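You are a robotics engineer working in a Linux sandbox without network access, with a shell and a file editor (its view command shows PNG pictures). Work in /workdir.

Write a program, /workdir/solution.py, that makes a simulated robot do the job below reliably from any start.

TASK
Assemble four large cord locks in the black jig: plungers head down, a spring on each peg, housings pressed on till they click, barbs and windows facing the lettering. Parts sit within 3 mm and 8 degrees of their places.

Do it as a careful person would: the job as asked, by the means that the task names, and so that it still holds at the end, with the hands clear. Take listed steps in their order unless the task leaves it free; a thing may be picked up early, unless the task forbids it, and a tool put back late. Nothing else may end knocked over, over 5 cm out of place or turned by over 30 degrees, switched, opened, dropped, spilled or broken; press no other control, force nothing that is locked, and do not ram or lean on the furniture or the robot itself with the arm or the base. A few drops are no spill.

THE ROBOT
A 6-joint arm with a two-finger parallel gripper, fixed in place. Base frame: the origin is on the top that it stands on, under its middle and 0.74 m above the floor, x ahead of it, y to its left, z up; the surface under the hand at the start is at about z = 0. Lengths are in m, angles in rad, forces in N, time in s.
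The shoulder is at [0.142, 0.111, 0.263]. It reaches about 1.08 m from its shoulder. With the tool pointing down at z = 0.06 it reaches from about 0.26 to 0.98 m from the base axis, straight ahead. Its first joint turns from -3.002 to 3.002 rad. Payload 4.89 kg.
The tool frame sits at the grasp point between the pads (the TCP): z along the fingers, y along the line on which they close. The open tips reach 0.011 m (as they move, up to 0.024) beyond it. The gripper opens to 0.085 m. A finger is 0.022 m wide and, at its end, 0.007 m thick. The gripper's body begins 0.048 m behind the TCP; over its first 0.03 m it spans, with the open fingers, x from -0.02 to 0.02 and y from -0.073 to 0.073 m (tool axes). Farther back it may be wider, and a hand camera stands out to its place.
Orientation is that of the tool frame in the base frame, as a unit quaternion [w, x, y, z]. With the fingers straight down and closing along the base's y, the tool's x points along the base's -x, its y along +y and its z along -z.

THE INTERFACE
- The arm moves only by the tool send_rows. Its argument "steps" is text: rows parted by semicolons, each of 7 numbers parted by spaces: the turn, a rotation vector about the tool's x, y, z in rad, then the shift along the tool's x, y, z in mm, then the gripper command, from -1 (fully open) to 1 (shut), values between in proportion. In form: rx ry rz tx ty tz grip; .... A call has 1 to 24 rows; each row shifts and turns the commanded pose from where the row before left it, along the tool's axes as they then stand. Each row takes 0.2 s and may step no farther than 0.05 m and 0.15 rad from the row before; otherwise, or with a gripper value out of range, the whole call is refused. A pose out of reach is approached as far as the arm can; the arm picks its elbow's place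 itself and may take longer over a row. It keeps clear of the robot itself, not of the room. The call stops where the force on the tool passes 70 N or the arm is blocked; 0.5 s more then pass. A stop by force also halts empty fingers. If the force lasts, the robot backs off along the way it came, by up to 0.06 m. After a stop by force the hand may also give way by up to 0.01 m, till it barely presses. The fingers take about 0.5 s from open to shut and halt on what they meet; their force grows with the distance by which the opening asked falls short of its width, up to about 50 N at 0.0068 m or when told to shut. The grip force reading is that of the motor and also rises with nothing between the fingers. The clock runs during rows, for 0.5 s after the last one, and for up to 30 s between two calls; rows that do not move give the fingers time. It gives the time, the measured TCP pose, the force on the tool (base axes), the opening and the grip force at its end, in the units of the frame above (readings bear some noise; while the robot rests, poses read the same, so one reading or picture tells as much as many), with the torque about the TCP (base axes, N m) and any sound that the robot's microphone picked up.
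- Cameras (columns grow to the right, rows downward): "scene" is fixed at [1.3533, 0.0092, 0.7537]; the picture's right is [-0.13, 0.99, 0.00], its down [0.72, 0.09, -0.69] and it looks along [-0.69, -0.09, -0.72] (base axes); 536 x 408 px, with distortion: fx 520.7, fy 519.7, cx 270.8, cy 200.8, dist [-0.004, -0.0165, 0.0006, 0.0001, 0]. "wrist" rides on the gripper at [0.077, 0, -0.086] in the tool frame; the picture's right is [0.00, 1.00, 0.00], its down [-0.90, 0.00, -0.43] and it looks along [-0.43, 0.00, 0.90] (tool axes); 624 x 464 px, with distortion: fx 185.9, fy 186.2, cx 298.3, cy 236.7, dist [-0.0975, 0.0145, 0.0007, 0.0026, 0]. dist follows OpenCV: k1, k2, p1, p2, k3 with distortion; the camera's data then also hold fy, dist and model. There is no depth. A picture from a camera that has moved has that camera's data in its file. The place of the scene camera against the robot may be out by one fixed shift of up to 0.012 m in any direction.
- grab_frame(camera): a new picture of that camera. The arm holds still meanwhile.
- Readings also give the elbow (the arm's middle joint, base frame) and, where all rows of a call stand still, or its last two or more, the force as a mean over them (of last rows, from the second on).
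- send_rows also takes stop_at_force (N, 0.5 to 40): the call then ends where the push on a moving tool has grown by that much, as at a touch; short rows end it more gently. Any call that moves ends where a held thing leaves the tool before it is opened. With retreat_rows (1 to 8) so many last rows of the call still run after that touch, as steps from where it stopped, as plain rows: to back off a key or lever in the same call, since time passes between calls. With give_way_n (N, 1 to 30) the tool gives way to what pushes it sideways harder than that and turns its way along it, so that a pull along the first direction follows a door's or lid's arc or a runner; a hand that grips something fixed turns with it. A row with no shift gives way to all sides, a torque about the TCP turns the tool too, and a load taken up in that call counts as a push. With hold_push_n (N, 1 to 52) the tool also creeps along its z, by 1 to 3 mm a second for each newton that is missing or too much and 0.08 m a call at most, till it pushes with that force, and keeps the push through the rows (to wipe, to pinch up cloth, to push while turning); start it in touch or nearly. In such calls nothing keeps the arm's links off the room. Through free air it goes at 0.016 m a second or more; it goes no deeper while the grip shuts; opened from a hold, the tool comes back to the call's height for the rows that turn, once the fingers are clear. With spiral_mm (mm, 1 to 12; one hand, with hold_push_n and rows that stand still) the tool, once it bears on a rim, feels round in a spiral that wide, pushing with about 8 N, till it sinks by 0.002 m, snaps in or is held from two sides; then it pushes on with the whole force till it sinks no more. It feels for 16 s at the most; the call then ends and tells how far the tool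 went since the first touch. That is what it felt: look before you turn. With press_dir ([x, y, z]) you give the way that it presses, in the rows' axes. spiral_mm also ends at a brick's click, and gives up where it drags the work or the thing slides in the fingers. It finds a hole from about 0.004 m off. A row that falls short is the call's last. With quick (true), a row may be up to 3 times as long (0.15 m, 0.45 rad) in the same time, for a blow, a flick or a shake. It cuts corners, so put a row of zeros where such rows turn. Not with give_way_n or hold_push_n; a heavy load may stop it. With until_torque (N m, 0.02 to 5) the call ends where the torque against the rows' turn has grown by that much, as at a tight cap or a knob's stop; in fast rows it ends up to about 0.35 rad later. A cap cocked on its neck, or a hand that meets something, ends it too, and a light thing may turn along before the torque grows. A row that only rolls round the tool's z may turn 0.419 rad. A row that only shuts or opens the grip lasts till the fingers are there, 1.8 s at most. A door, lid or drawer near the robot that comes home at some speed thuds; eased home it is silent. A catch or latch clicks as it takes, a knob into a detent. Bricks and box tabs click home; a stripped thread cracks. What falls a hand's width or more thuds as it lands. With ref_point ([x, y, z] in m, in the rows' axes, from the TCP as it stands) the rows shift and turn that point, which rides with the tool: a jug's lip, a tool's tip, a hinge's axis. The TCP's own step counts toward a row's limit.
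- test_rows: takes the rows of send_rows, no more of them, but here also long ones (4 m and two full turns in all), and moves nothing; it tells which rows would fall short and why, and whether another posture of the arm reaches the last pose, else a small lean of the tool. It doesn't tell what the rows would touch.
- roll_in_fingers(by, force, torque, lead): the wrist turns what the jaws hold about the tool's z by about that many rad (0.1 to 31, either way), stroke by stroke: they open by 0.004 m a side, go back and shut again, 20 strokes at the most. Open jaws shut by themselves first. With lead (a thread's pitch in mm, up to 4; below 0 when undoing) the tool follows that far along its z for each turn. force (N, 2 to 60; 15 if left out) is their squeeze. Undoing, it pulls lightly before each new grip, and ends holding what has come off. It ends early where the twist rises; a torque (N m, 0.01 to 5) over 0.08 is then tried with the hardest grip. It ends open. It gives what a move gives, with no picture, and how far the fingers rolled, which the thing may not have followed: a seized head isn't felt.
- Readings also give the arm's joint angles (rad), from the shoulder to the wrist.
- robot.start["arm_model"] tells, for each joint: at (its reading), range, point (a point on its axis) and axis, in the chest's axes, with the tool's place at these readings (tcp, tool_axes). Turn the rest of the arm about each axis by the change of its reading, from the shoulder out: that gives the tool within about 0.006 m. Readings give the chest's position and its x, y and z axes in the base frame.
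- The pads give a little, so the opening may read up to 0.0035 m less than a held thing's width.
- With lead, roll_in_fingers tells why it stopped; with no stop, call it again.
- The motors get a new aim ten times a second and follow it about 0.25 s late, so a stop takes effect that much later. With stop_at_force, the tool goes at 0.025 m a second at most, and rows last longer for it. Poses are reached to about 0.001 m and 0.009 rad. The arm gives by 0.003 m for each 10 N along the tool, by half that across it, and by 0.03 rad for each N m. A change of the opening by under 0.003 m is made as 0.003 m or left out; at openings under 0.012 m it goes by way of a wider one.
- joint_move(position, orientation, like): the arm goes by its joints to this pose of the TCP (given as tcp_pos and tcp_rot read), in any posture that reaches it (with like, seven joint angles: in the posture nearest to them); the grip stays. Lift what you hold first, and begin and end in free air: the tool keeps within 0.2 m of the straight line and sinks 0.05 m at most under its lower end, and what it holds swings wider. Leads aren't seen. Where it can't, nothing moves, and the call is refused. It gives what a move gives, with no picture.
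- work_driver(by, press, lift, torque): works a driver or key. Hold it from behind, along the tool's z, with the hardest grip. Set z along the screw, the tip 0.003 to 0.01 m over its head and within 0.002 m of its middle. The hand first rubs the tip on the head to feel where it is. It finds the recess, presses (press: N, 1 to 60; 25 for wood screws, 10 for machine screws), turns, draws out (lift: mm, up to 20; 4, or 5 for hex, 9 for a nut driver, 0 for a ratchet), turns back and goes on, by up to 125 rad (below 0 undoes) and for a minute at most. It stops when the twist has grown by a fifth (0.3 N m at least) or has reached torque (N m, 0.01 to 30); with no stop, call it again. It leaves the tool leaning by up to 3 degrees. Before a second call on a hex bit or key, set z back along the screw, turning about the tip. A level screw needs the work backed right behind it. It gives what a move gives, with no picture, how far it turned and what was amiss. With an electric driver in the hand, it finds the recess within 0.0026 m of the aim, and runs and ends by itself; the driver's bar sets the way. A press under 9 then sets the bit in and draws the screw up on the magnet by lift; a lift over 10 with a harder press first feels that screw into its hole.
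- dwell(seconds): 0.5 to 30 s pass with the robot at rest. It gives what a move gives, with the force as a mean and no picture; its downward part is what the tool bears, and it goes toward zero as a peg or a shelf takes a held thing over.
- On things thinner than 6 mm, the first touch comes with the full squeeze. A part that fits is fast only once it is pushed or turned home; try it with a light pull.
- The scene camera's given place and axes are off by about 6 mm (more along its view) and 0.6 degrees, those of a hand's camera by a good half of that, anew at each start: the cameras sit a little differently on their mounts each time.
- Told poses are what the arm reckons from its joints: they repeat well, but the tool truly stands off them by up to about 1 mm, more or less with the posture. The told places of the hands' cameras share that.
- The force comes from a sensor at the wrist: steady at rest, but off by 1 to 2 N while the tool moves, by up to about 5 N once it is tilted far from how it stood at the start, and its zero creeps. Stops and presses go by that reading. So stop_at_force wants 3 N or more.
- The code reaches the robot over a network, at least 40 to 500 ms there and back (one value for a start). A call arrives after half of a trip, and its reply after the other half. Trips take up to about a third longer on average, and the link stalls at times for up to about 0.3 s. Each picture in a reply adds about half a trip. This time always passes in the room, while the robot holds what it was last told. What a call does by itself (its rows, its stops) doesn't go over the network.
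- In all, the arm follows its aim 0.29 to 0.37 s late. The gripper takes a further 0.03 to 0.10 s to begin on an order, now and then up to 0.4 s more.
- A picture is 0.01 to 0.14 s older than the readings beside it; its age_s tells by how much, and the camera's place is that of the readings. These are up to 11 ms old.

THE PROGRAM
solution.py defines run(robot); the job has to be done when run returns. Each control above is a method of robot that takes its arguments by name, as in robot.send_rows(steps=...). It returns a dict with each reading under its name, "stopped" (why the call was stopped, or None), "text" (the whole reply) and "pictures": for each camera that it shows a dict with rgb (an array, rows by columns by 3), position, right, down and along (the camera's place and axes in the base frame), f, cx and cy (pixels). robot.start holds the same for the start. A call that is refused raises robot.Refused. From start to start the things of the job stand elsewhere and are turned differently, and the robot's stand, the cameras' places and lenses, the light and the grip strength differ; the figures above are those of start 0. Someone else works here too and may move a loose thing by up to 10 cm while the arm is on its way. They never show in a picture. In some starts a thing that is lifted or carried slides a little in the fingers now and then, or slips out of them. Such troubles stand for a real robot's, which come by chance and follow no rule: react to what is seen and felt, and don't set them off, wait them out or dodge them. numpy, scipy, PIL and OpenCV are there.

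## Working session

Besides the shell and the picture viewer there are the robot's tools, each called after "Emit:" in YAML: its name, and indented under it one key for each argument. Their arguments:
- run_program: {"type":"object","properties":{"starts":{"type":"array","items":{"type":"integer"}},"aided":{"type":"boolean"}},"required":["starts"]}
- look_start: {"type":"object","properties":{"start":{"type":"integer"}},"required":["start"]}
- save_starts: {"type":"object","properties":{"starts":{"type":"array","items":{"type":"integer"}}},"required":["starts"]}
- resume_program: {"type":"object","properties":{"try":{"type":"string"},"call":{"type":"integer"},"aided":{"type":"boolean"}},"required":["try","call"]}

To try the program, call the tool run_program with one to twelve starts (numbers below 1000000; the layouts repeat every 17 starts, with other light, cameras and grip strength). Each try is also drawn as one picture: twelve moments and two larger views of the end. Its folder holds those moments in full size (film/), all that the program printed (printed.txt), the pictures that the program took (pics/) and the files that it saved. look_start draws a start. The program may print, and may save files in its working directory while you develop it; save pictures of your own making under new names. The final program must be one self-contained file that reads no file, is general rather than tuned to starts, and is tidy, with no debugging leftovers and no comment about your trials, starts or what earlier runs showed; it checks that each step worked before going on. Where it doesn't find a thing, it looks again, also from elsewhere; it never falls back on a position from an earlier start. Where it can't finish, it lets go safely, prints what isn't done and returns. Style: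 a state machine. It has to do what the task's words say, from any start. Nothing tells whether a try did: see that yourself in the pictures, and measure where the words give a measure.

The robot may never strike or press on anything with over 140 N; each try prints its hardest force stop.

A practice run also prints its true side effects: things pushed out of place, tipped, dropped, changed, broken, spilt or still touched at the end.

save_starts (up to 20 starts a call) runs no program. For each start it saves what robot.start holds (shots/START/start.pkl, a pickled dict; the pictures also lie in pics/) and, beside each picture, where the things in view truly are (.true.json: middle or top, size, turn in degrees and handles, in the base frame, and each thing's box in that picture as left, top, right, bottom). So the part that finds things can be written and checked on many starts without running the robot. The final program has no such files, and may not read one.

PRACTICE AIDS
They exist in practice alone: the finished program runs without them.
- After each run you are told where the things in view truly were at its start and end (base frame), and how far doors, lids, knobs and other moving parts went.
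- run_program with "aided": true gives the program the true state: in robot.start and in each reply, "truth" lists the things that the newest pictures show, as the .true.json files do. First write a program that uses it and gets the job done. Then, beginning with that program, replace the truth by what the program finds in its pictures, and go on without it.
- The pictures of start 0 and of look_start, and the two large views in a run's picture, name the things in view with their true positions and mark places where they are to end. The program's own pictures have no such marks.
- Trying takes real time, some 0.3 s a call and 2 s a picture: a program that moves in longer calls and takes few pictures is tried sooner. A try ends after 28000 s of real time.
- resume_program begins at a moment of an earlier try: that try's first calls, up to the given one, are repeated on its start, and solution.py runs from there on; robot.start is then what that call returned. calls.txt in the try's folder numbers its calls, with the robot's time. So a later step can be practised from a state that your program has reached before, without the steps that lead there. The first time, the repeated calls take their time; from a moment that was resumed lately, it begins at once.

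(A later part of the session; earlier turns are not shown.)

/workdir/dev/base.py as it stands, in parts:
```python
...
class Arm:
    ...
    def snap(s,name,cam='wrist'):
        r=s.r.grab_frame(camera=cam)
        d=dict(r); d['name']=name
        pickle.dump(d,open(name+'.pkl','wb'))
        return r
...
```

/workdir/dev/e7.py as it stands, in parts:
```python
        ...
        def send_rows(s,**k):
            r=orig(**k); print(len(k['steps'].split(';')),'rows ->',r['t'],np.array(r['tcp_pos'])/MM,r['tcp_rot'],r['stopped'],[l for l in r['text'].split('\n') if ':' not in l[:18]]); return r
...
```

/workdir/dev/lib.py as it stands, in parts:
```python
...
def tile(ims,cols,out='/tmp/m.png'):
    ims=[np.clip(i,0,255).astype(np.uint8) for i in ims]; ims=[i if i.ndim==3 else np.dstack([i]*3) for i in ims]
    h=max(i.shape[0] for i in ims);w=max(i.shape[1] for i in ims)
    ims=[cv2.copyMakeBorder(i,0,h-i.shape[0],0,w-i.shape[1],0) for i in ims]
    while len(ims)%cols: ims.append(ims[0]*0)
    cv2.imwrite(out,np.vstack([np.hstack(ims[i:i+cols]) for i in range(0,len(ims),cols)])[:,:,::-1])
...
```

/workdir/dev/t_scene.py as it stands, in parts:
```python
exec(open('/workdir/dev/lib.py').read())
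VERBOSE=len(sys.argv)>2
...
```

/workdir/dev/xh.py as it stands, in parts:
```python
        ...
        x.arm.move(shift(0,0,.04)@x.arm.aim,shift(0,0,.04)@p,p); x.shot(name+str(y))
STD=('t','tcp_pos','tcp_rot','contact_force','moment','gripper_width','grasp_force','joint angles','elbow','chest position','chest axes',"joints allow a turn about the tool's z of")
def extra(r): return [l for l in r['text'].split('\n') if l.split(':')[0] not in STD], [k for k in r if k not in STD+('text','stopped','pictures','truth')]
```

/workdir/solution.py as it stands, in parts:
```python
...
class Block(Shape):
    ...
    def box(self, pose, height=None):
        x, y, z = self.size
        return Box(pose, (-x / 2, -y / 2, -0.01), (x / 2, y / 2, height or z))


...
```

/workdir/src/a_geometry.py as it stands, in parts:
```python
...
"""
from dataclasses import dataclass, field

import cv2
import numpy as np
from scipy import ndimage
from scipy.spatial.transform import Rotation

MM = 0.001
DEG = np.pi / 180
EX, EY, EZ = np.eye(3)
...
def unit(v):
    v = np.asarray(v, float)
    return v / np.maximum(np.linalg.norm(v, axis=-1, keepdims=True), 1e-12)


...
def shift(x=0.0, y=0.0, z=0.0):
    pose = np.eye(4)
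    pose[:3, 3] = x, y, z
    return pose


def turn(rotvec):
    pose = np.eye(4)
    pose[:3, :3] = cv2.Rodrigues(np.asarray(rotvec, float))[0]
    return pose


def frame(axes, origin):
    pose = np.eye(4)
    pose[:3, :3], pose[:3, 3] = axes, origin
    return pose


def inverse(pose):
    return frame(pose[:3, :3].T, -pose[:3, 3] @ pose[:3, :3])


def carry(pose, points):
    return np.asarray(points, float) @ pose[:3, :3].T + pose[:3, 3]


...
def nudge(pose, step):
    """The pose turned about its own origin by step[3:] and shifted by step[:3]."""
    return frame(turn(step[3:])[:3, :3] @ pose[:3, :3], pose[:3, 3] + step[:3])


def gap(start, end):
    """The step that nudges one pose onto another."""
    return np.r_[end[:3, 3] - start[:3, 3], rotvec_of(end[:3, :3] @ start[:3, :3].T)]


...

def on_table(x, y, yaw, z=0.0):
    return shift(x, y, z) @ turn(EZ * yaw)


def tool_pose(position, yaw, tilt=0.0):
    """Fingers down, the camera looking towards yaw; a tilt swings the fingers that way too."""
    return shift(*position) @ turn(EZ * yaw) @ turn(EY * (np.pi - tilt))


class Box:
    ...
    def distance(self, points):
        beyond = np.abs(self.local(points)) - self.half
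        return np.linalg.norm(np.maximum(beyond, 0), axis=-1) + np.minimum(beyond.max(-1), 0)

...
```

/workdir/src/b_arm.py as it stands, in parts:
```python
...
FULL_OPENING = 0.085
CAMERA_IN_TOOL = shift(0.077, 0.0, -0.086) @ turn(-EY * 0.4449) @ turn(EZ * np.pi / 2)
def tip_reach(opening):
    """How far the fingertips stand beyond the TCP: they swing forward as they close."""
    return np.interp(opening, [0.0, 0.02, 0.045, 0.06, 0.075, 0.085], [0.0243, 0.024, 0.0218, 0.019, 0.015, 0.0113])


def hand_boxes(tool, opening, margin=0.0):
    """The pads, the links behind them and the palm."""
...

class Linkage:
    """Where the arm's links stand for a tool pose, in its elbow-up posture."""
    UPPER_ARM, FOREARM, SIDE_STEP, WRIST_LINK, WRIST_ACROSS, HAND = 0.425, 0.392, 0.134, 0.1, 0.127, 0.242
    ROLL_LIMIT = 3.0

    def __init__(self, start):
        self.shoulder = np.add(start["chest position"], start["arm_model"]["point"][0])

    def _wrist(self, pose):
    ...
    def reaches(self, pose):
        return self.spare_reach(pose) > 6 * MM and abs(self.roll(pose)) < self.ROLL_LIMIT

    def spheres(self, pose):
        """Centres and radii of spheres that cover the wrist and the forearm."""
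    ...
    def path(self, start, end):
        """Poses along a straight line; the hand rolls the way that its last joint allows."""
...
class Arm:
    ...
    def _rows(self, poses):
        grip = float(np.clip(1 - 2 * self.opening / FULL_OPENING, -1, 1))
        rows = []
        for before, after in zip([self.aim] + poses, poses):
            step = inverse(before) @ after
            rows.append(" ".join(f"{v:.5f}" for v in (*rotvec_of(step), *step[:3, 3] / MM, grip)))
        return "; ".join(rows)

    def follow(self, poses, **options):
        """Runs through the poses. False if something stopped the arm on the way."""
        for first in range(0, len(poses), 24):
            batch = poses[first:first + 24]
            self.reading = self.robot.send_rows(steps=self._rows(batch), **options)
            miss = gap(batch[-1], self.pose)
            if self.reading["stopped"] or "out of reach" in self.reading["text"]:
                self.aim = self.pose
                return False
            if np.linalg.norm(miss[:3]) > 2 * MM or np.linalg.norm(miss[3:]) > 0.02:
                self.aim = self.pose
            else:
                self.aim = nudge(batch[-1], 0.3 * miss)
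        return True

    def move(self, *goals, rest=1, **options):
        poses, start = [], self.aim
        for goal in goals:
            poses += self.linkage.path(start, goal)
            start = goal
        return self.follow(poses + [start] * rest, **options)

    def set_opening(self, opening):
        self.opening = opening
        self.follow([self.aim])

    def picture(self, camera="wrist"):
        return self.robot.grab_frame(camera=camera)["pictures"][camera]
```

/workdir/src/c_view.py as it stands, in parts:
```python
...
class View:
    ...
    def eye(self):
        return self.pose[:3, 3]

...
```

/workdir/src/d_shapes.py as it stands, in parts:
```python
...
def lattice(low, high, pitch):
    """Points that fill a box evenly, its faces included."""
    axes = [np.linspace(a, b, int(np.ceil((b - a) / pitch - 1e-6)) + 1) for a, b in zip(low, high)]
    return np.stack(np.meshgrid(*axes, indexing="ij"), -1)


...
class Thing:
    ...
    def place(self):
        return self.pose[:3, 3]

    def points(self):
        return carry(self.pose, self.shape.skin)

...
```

View /tmp/m.png

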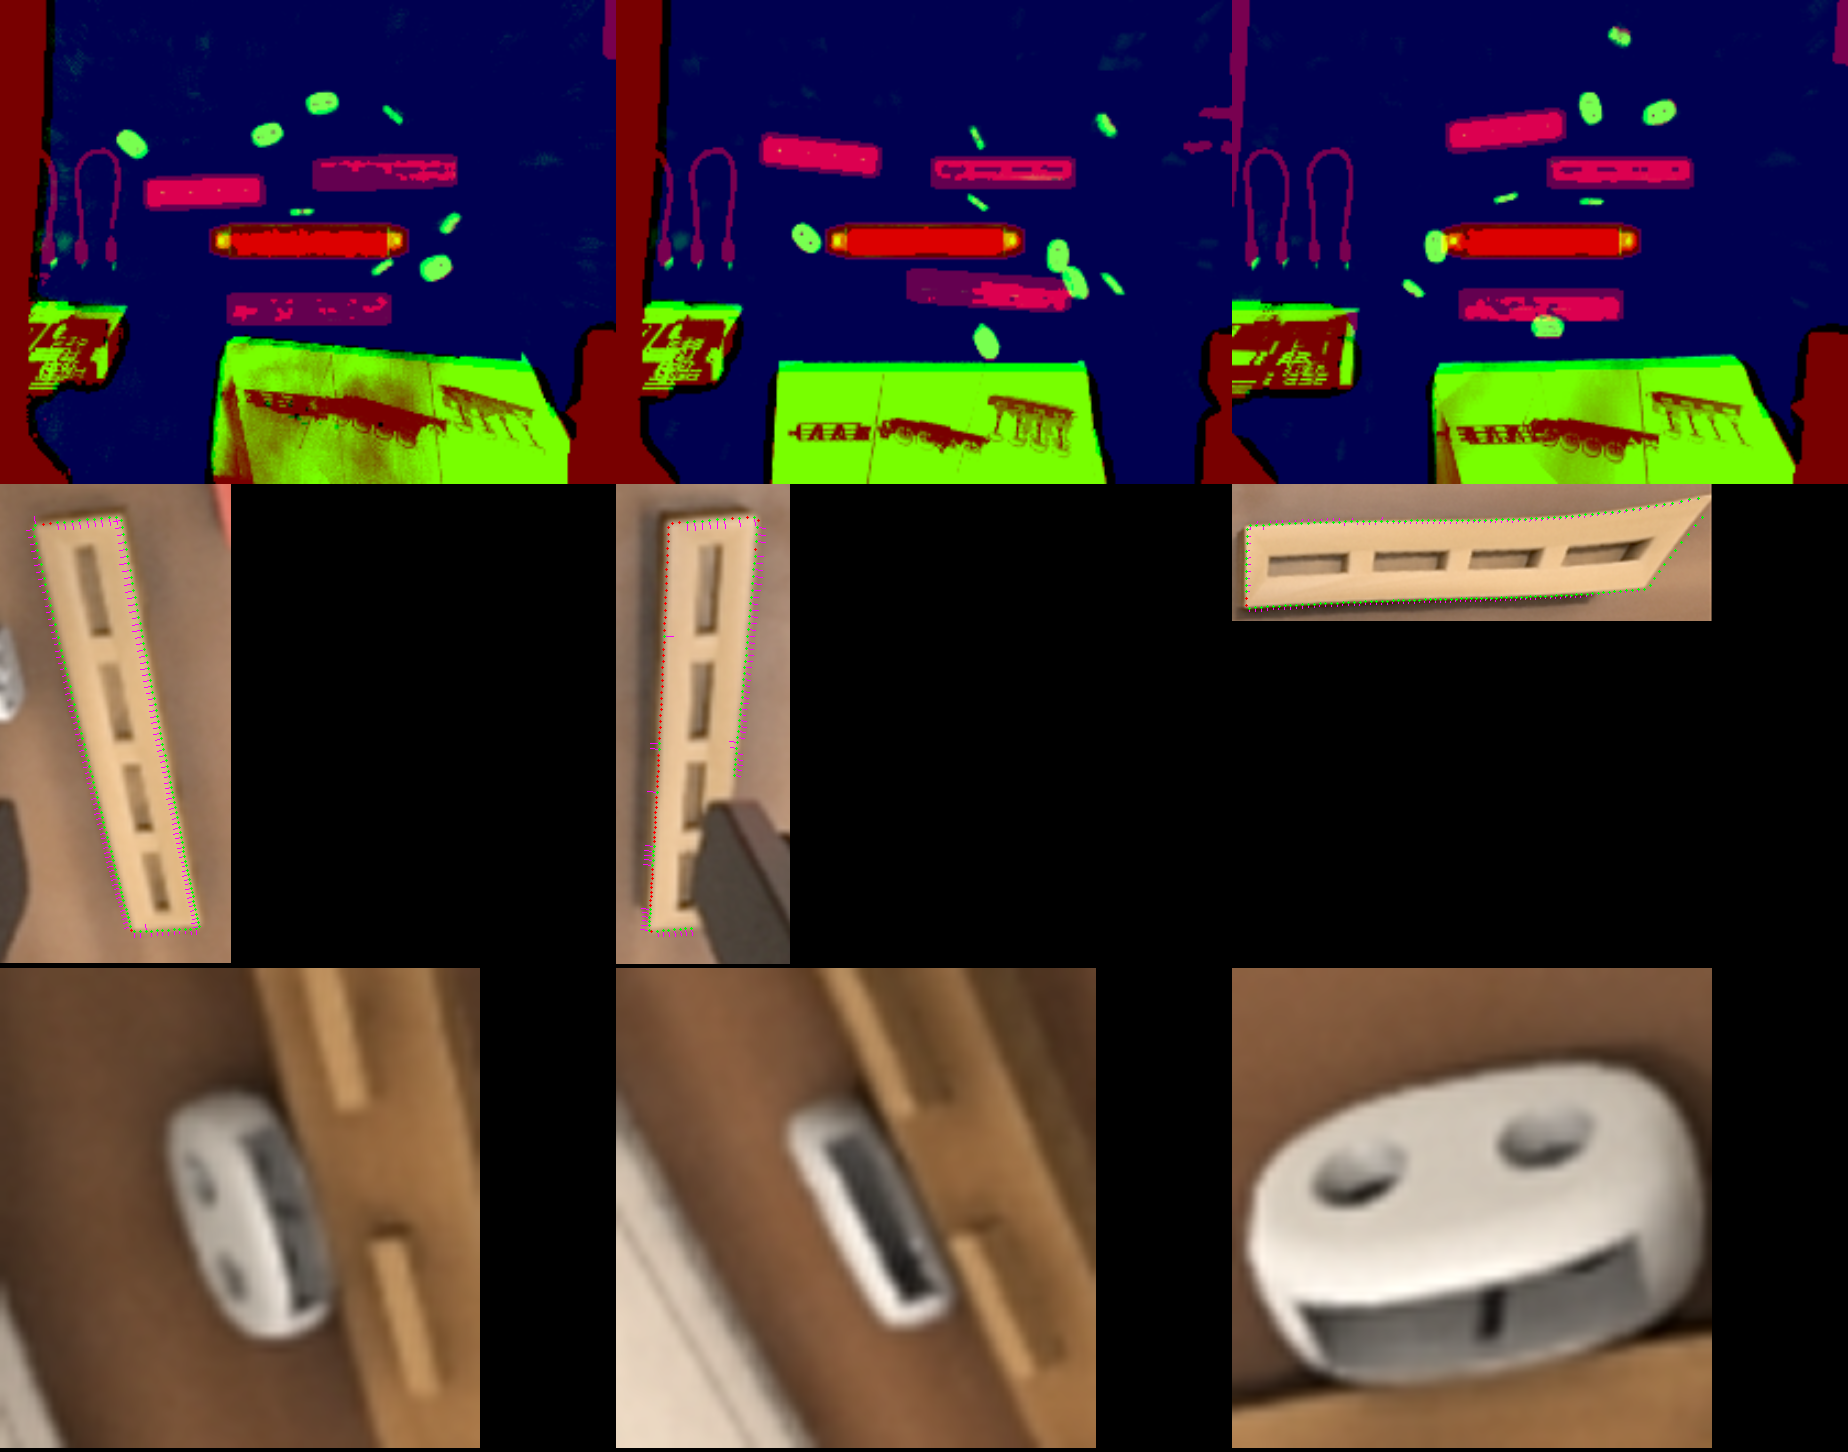

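```bash
cd /workdir
python - <<'E'
import re
s=open('src/a_geometry.py').read()
s=s.replace('''def gap(start, end):''','''def raised(pose, height):
    return shift(0, 0, height) @ pose


def gap(start, end):''')
s=s.replace('''def on_table(''','''def slant(direction):
    """The angle from the vertical."""
    return np.arccos(np.clip(direction[2], -1, 1))


def on_table(''')
s=s.replace("from dataclasses import dataclass, field\n","from dataclasses import dataclass\nfrom enum import Enum, auto\nfrom functools import lru_cache\nfrom itertools import product\n")
open('src/a_geometry.py','w').write(s)

s=open('src/b_arm.py').read()
s=s.replace('''class Linkage:''','''@lru_cache
def hand_bulk(opening):
    """All that can touch something, the wrist and the camera included, as boxes in the tool frame and their corners."""
    boxes = hand_boxes(np.eye(4), opening) + [Box(np.eye(4), (-0.0375, -0.045, -0.16), (0.0375, 0.045, -0.078)),
                                              Box(np.eye(4), (0.02, -0.03, -0.125), (0.10, 0.03, -0.075))]
    return boxes, np.concatenate([box.corners() for box in boxes])


def underside(tool, opening):
    """The height of the hand's lowest point."""
    return tool[2, 3] + (hand_bulk(opening)[1] @ tool[2, :3]).min()


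class Linkage:''')
a=s.index('    def follow(self')
s=s[:a]+'''    def follow(self, poses, **options):
        """Runs through the poses. False if something stopped the arm on the way."""
        for first in range(0, len(poses), 24):
            batch = poses[first:first + 24]
            self.reading = self.robot.send_rows(steps=self._rows(batch), **options)
            if self.reading["stopped"] or "out of reach" in self.reading["text"]:
                self.aim = self.pose
                return False
            miss = gap(batch[-1], self.pose)
            size = max(np.linalg.norm(miss[:3]) / MM, np.linalg.norm(miss[3:]) / 0.012)
            self.aim = nudge(batch[-1], np.interp(size, (0.6, 1.6), (0.3, 1.0)) * miss)
        return True

    def move(self, *goals, rest=1):
        poses, start = [], self.aim
        for goal in goals:
            poses += self.linkage.path(start, goal)
            start = goal
        return self.follow(poses + [start] * rest)

    def settle(self, goal):
        """Comes down on a pose, again if need be, till the tool stands close to it."""
        for _ in range(5):
            if not self.move(raised(goal, 4 * MM), goal, rest=2):
                return False
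            if np.linalg.norm(gap(self.pose, goal)[:2]) < 0.35 * MM:
                break
        return True

    def feel(self, goal, force, stride=1 * MM):
        """Creeps straight to the goal, or up to the first touch. Gives the distance that was left."""
        start, step = self.aim, gap(self.aim, goal)
        length = np.linalg.norm(step[:3])
        count = int(length / stride) + 1
        if self.follow([nudge(start, step * (k + 1) / count) for k in range(count)], stop_at_force=force):
            return 0.0
        left = gap(self.pose, goal)[:3] @ unit(step[:3])
        self.aim = nudge(goal, -step * left / length)
        return max(left, 1e-6)

    def push(self, force, **options):
        """Presses along the fingers. True if a catch was heard to snap."""
        self.reading = self.robot.send_rows(steps=self._rows([self.aim] * 10), hold_push_n=force, **options)
        self.aim = self.pose
        return "snap" in str(self.reading.get("heard"))

    def set_opening(self, opening):
        self.opening = opening
        self.follow([self.aim])

    def picture(self, camera="wrist"):
        return self.robot.grab_frame(camera=camera)["pictures"][camera]


'''
open('src/b_arm.py','w').write(s)
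E
cat > src/g_plan.py <<'E'
# ---------------------------------------------------------------- planning among the things

TRAVEL_HEIGHT = 0.065
STEEPEST_TOOL = 62 * DEG


@dataclass
class Grasp:
    """A way to hold a part: its pose in the tool frame, and from where the hand comes."""
    held: np.ndarray
    width: float
    away: np.ndarray
    cost: float
    opening: float = 0.0

    def tool(self, part_pose):
        return part_pose @ inverse(self.held)


def grasp_at(part, grip, side, pitch, across, depth):
    """The grip's point lies so far across the pads and so far behind their tips."""
    closing = side * part.pose[:3, :3] @ grip.axis
    down = unit(closing * closing[2] - EZ)
    tool = (frame(np.c_[np.cross(closing, down), closing, down], carry(part.pose, grip.point))
            @ turn(EY * pitch) @ shift(-across, 0, depth - tip_reach(grip.width)))
    margin = min(depth, 11 * MM - abs(across))
    cost = grip.cost + 2.0 * grip.margin / margin + 0.02 * abs(across) / MM + 0.5 * slant(-tool[:3, 2])
    return Grasp(inverse(tool) @ part.pose, grip.width, -down, cost)


def straight_grasps(part):
    """The grasps from straight above by which an upright part goes into the jig."""
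    grip = part.shape.grips[0]
    return [grasp_at(part, grip, side, 0.0, 0.0, part.shape.depth) for side in (1, -1)]


def all_grasps(part):
    grasps = []
    for grip, side in product(part.shape.grips, (1, -1)):
        if abs(part.pose[2, :3] @ grip.axis) > 0.8:
            continue
        for pitch in np.array([0, 12, 25, 35, 45, 55, -12, -25, -35, -45, -55]) * DEG:
            for across, depth in product(np.array([0, 3, 5, 6.5, 8, 9.2, -3, -5, -6.5, -8, -9.2]) * MM, grip.depths):
                if 11 * MM - abs(across) >= grip.margin:
                    grasp = grasp_at(part, grip, side, pitch, across, depth)
                    if stands_clear(grasp.tool(part.pose), grip.width, 0.35 * MM):
                        grasps.append(grasp)
    return grasps


def stands_clear(tool, opening, height):
    return slant(-tool[:3, 2]) < STEEPEST_TOOL and underside(tool, opening) > height


class Bench:
    """What is known to stand on the table, and the room that it leaves the arm."""

    def __init__(self, linkage):
        self.linkage = linkage
        self.jig = None
        self.racks, self.loose, self.fitted, self.walls = [], [], [], []
        self.clutter = self.spots = np.zeros((0, 3))

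    @property
    def blocks(self):
        return [self.jig, *self.racks] if self.jig else []

    def boxes(self):
        return [box for block in self.blocks for box in block.boxes()]

    def cloud(self, without=()):
        things = [thing for thing in self.blocks + self.loose + self.fitted if thing not in without]
        return np.concatenate([self.clutter, *(thing.points() for thing in things)])

    def room(self, tool, opening, cloud):
        """The hand's least distance from the things, up to 30 mm; below zero where the arm cannot stand so."""
        if not self.linkage.reaches(tool):
            return -1.0
        boxes, corners = hand_bulk(opening)
        centres, radii = self.linkage.spheres(tool)
        room = min(30 * MM, (centres[:, 2] - radii).min() - 0.035)
        for wall in self.walls:
            room = min(room, wall.distance(carry(tool, corners)).min() - 6 * MM, (wall.distance(centres) - radii).min() - 0.015)
        cloud = cloud[cloud[:, 2] > underside(tool, opening) - room]
        tall = cloud[cloud[:, 2] > 0.06]
        if len(tall):
            room = min(room, (np.linalg.norm(tall - centres[:, None], axis=-1) - radii[:, None]).min() - 0.01)
        local = (cloud - tool[:3, 3]) @ tool[:3, :3]
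        local = local[((local > corners.min(0) - room) & (local < corners.max(0) + room)).all(1)]
        return min([room] + [box.distance(local).min() for box in boxes if len(local)])

    def route(self, start, goal, opening, overhang):
        """Waypoints up, across and down, as low as the things on the way allow; None if there is no such way."""
        cloud = self.cloud()
        for level in TRAVEL_HEIGHT + overhang + np.array([0, 0.02, 0.05, 0.09, 0.15, 0.24]):
            ends = [raised(pose, max(0.0, level - underside(pose, opening))) for pose in (start, goal)]
            if all(underside(pose, opening) > TRAVEL_HEIGHT + overhang - 5 * MM and self.room(pose, opening, cloud) > 8 * MM
                   for pose in self.linkage.path(*ends)):
                return [*ends, goal]
        return None

    def viewpoint(self, target, eye, yaw, lowest):
        """A tool pose that shows the target from as near to the eye as can be, the camera turned towards yaw."""
        cloud, sight = self.cloud(), eye - target
        steps = lattice((-0.6,) * 3, (0.6,) * 3, 0.15).reshape(-1, 3)
        along = steps @ unit(sight)
        strays = np.hypot(np.linalg.norm(steps - np.outer(along, unit(sight)), axis=1), np.where(along > 0, 0.5, 2) * along)
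        stances = list(product(np.arange(-150, 181, 30) * DEG, np.array([0, 12, 25, 38, -12, -25, -38]) * DEG))
        axes = np.array([(tool_pose((0, 0, 0), yaw + swing, tilt) @ CAMERA_IN_TOOL)[:3, :3] for swing, tilt in stances])
        eyes = eye + steps * np.linalg.norm(sight)
        x, y, z = np.einsum("ei,sij->jes", target - eyes, axes)
        shown = (np.abs(x) < 1.05 * z) & (y > -0.8 * z) & (y < 0.02 * z)
        costs = strays[:, None] + [0.06 * abs(swing) + 0.12 * abs(tilt) for swing, tilt in stances]
        for e, s in np.argwhere(shown)[np.argsort(costs[shown])]:
            tool = frame(axes[s], eyes[e]) @ inverse(CAMERA_IN_TOOL)
            if (underside(tool, FULL_OPENING) > lowest and self.linkage.reaches(raised(tool, 0.06))
                    and self.room(tool, FULL_OPENING, cloud) > 14 * MM):
                return tool
        return None

    def approach_room(self, part, grasp, cloud):
        """Picks the opening for a grasp, and gives the room that the hand has on its way in."""
        tool = grasp.tool(part.pose)
        if not self.linkage.reaches(raised(tool, 0.08)):
            return -1.0
        rooms = {}
        closed = self.room(tool, grasp.width, cloud)
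        for opening in grasp.width + np.array([12, 8, 5.5]) * MM:
            if closed > -3 * MM and underside(tool, opening) > 0.3 * MM:
                poses = [nudge(tool, np.r_[grasp.away * back, 0, 0, 0]) for back in (0, 0.012, 0.035)]
                rooms[opening] = min(closed, *(self.room(pose, opening, cloud) for pose in poses),
                                     1 * MM + self.room(tool, opening, part.points()))
        grasp.opening = max(rooms, key=rooms.get, default=0.0)
        return rooms.get(grasp.opening, -1.0)

    def best_transfer(self, part, options, destination, least_room):
        """Of the options (cost, grasp, way to rest), the cheapest for which there is room at both ends."""
        cloud = self.cloud(without=[part])
        cloud = cloud[np.linalg.norm(cloud[:, :2] - part.place[:2], axis=1) < 0.3]
        best, least, refused = None, np.inf, 0
        for cost, grasp, rest in sorted(options, key=lambda option: option[0])[:1200]:
            if cost >= least or refused > 12:
                break
            room = self.approach_room(part, grasp, cloud)
            cost += 0.5 * max(0.0, 4 - room / MM)
            if room > least_room and cost < least:
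                target = destination(grasp, rest)
                if target is None:
                    refused += 1
                else:
                    best, least = (grasp, target), cost
        return best

    def free_place(self, part, grasp, rest):
        """Where the held part can be set down in this attitude, with space all around it."""
        cloud = self.cloud(without=[part])
        distances = cKDTree(cloud[:, :2]).query(self.spots[:, :2])[0]
        costs = (np.linalg.norm(self.spots - part.place, axis=1) + 0.5 * np.linalg.norm(self.spots - self.jig.place, axis=1)
                 + 8 * np.maximum(0.07 - distances, 0))
        roll = self.linkage.roll(grasp.tool(part.pose))
        for spot in self.spots[np.argsort(costs)[:25]]:
            targets = [on_table(*spot[:2], yaw) @ rest for yaw in np.arange(0, 360, 20) * DEG]
            for target in sorted(targets, key=lambda pose: abs(self.linkage.roll(grasp.tool(pose)) - roll / 2)):
                tool = grasp.tool(target)
                if all(self.room(raised(tool, height), grasp.opening, cloud) > 10 * MM for height in (0, 0.04, 0.09)):
                    return target
        return None

    def plan_set_down(self, part, rests, least_room):
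        """A grasp and a free place that bring the part into one of these attitudes."""
        options = []
        for grasp, rest in product(all_grasps(part), rests):
            tool = grasp.tool(rest)
            if stands_clear(tool, grasp.width, -1.3 * MM) and stands_clear(tool, grasp.width + 12 * MM, -1.3 * MM):
                drop = max(0.0, 0.5 - underside(tool, grasp.width) / MM)
                options.append((grasp.cost + 0.25 * drop + 0.5 * slant(-tool[:3, 2]), grasp, rest))
        return self.best_transfer(part, options, lambda grasp, rest: self.free_place(part, grasp, rest), least_room)

    def plan_fitting(self, part, grasps, seats):
        """A grasp by which the part can be brought to one of these poses in the jig."""
        cloud = self.cloud(without=[part])

        def seat_with_room(grasp, seat):
            tool = grasp.tool(seat)
            roomy = all(self.room(raised(tool, height), opening, cloud) > 1 * MM
                        for height, opening in ((0, grasp.width), (0, grasp.opening), (0.05, grasp.opening)))
            return seat if roomy else None

        options = [(grasp.cost + cost + 0.5 * slant(-grasp.tool(seat)[:3, 2]) + 0.02 * abs(self.linkage.roll(grasp.tool(seat))),
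                    grasp, seat)
                   for grasp, (cost, seat) in product(grasps, seats) if slant(-grasp.tool(seat)[:3, 2]) < STEEPEST_TOOL]
        return self.best_transfer(part, options, seat_with_room, 1.5 * MM)


E
sed -i 's/^from scipy.spatial.transform import Rotation/from scipy.spatial import cKDTree\nfrom scipy.spatial.transform import Rotation/' src/a_geometry.py
cat dev/c1.py | head -50
```

```text
import pickle
def run(robot):
    arm=Arm(robot); out=[]; 
    truth={}
    def note(r):
        for t in r.get('truth') or []: truth[(t['name'],tuple(t['centre']))]=t
    note(robot.start)
    jig=jig_candidates(View(robot.start['pictures']['scene']))[0][1]
    if jig[:3,0]@jig[:3,3]<0: jig=jig@turn(EZ*np.pi)
    yaw=heading(jig)
    def shot(name,x,y,z,dyaw,tilt=0):
        pose=tool_pose(carry(jig,[x,y,z]),yaw+dyaw*DEG,tilt*DEG)
        while arm.linkage.spare_reach(pose)<0.01: pose=shift(*(-0.01*unit(pose[:3,3]*[1,1,0])))@pose
        ok=arm.move(pose)
        r=robot.grab_frame(camera='wrist'); note(r)
        out.append(dict(name=name,pic=r['pictures']['wrist'],read={k:v for k,v in arm.reading.items() if k not in('truth','pictures','text')},goal=pose,ok=ok,roll=arm.linkage.roll(arm.pose)))
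        if not ok or np.linalg.norm(gap(pose,arm.pose)[:3])>0.0015: print(name,ok,gap(pose,arm.pose))
    arm.move(nudge(arm.pose,np.r_[0,0,0.30-arm.pose[2,3],0,0,0]))
    shot('s0',-0.12,0.10,0.24,0)
    shot('s1',-0.12,0.0,0.17,0)
    shot('s2',0.05,0.0,0.17,0)
    shot('s3',0.22,0.02,0.17,0)
    shot('s4',0.22,0.16,0.17,0)
    shot('s5',0.05,0.16,0.17,0)
    shot('s6',-0.12,0.16,0.17,0)
    shot('c0',0.0,0.02,0.10,90)
    shot('c1',0.03,0.02,0.07,0)
    shot('c2',0.0,0.0,0.07,-90)
    shot('c3',-0.03,0.02,0.07,-140)
    shot('c4',0.0,-0.02,0.07,-90,25)
    shot('c5',0.05,0.0,0.07,0,25)
    pickle.dump(dict(shots=out,truth=list(truth.values()),jig=jig),open('data.pkl','wb'))
```

```bash
cd /workdir; python - <<'E'
exec(open('/workdir/dev/lib.py').read())
ims=[]
for s in (1,2,3,6,7,9,10,11,12,13,14,16):
    d=pickle.load(open(f'shots/{s}/start.pkl','rb'))
    im=cv2.resize(np.array(d['pictures']['scene']['rgb']),None,fx=.62,fy=.62,interpolation=cv2.INTER_AREA); cv2.putText(im,str(s),(5,20),0,.7,(0,255,0),2); ims.append(im)
    print(s,d['tcp_pos'],d['tcp_rot'],d['chest position'])
tile(ims,4)
E
```

```text
1 [0.5594, -0.1276, 0.3127] [0.0, 0.0, 1.0, 0.0] [-0.0012, -0.0001, 0.2628]
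2 [0.3007, -0.3542, 0.267] [-0.001, -0.003, 1.0, -0.001] [0.0002, 0.0001, 0.2631]
3 [0.4614, 0.0748, 0.3252] [0.0, 0.001, 1.0, 0.0] [0.0, -0.0002, 0.2631]
6 [0.413, -0.4132, 0.2435] [0.0, 0.0, 1.0, 0.0] [-0.0002, -0.0, 0.263]
7 [0.3447, -0.4417, 0.2767] [0.0, 0.0, 1.0, 0.0] [-0.0, 0.0, 0.2629]
9 [0.2026, -0.3849, 0.2701] [0.0, 0.0, 1.0, 0.001] [0.0001, -0.0, 0.2629]
10 [0.4272, 0.1511, 0.2855] [0.0, 0.0, 1.0, 0.0] [0.0, 0.0001, 0.263]
11 [0.35, 0.3479, 0.2786] [0.0, 0.0, 1.0, 0.0] [0.0, 0.0001, 0.2629]
12 [0.5114, 0.2367, 0.3219] [0.0, 0.0, 1.0, 0.0] [0.0001, -0.0001, 0.2631]
13 [0.5178, -0.0698, 0.3416] [0.0, 0.0, 1.0, 0.0] [-0.0001, -0.0001, 0.2631]
14 [0.5759, -0.1989, 0.3001] [0.0, 0.0, 1.0, 0.0] [-0.0001, -0.0001, 0.263]
16 [0.482, 0.2455, 0.3254] [0.0, 0.0, 1.0, 0.0] [0.0, 0.0, 0.263]
```

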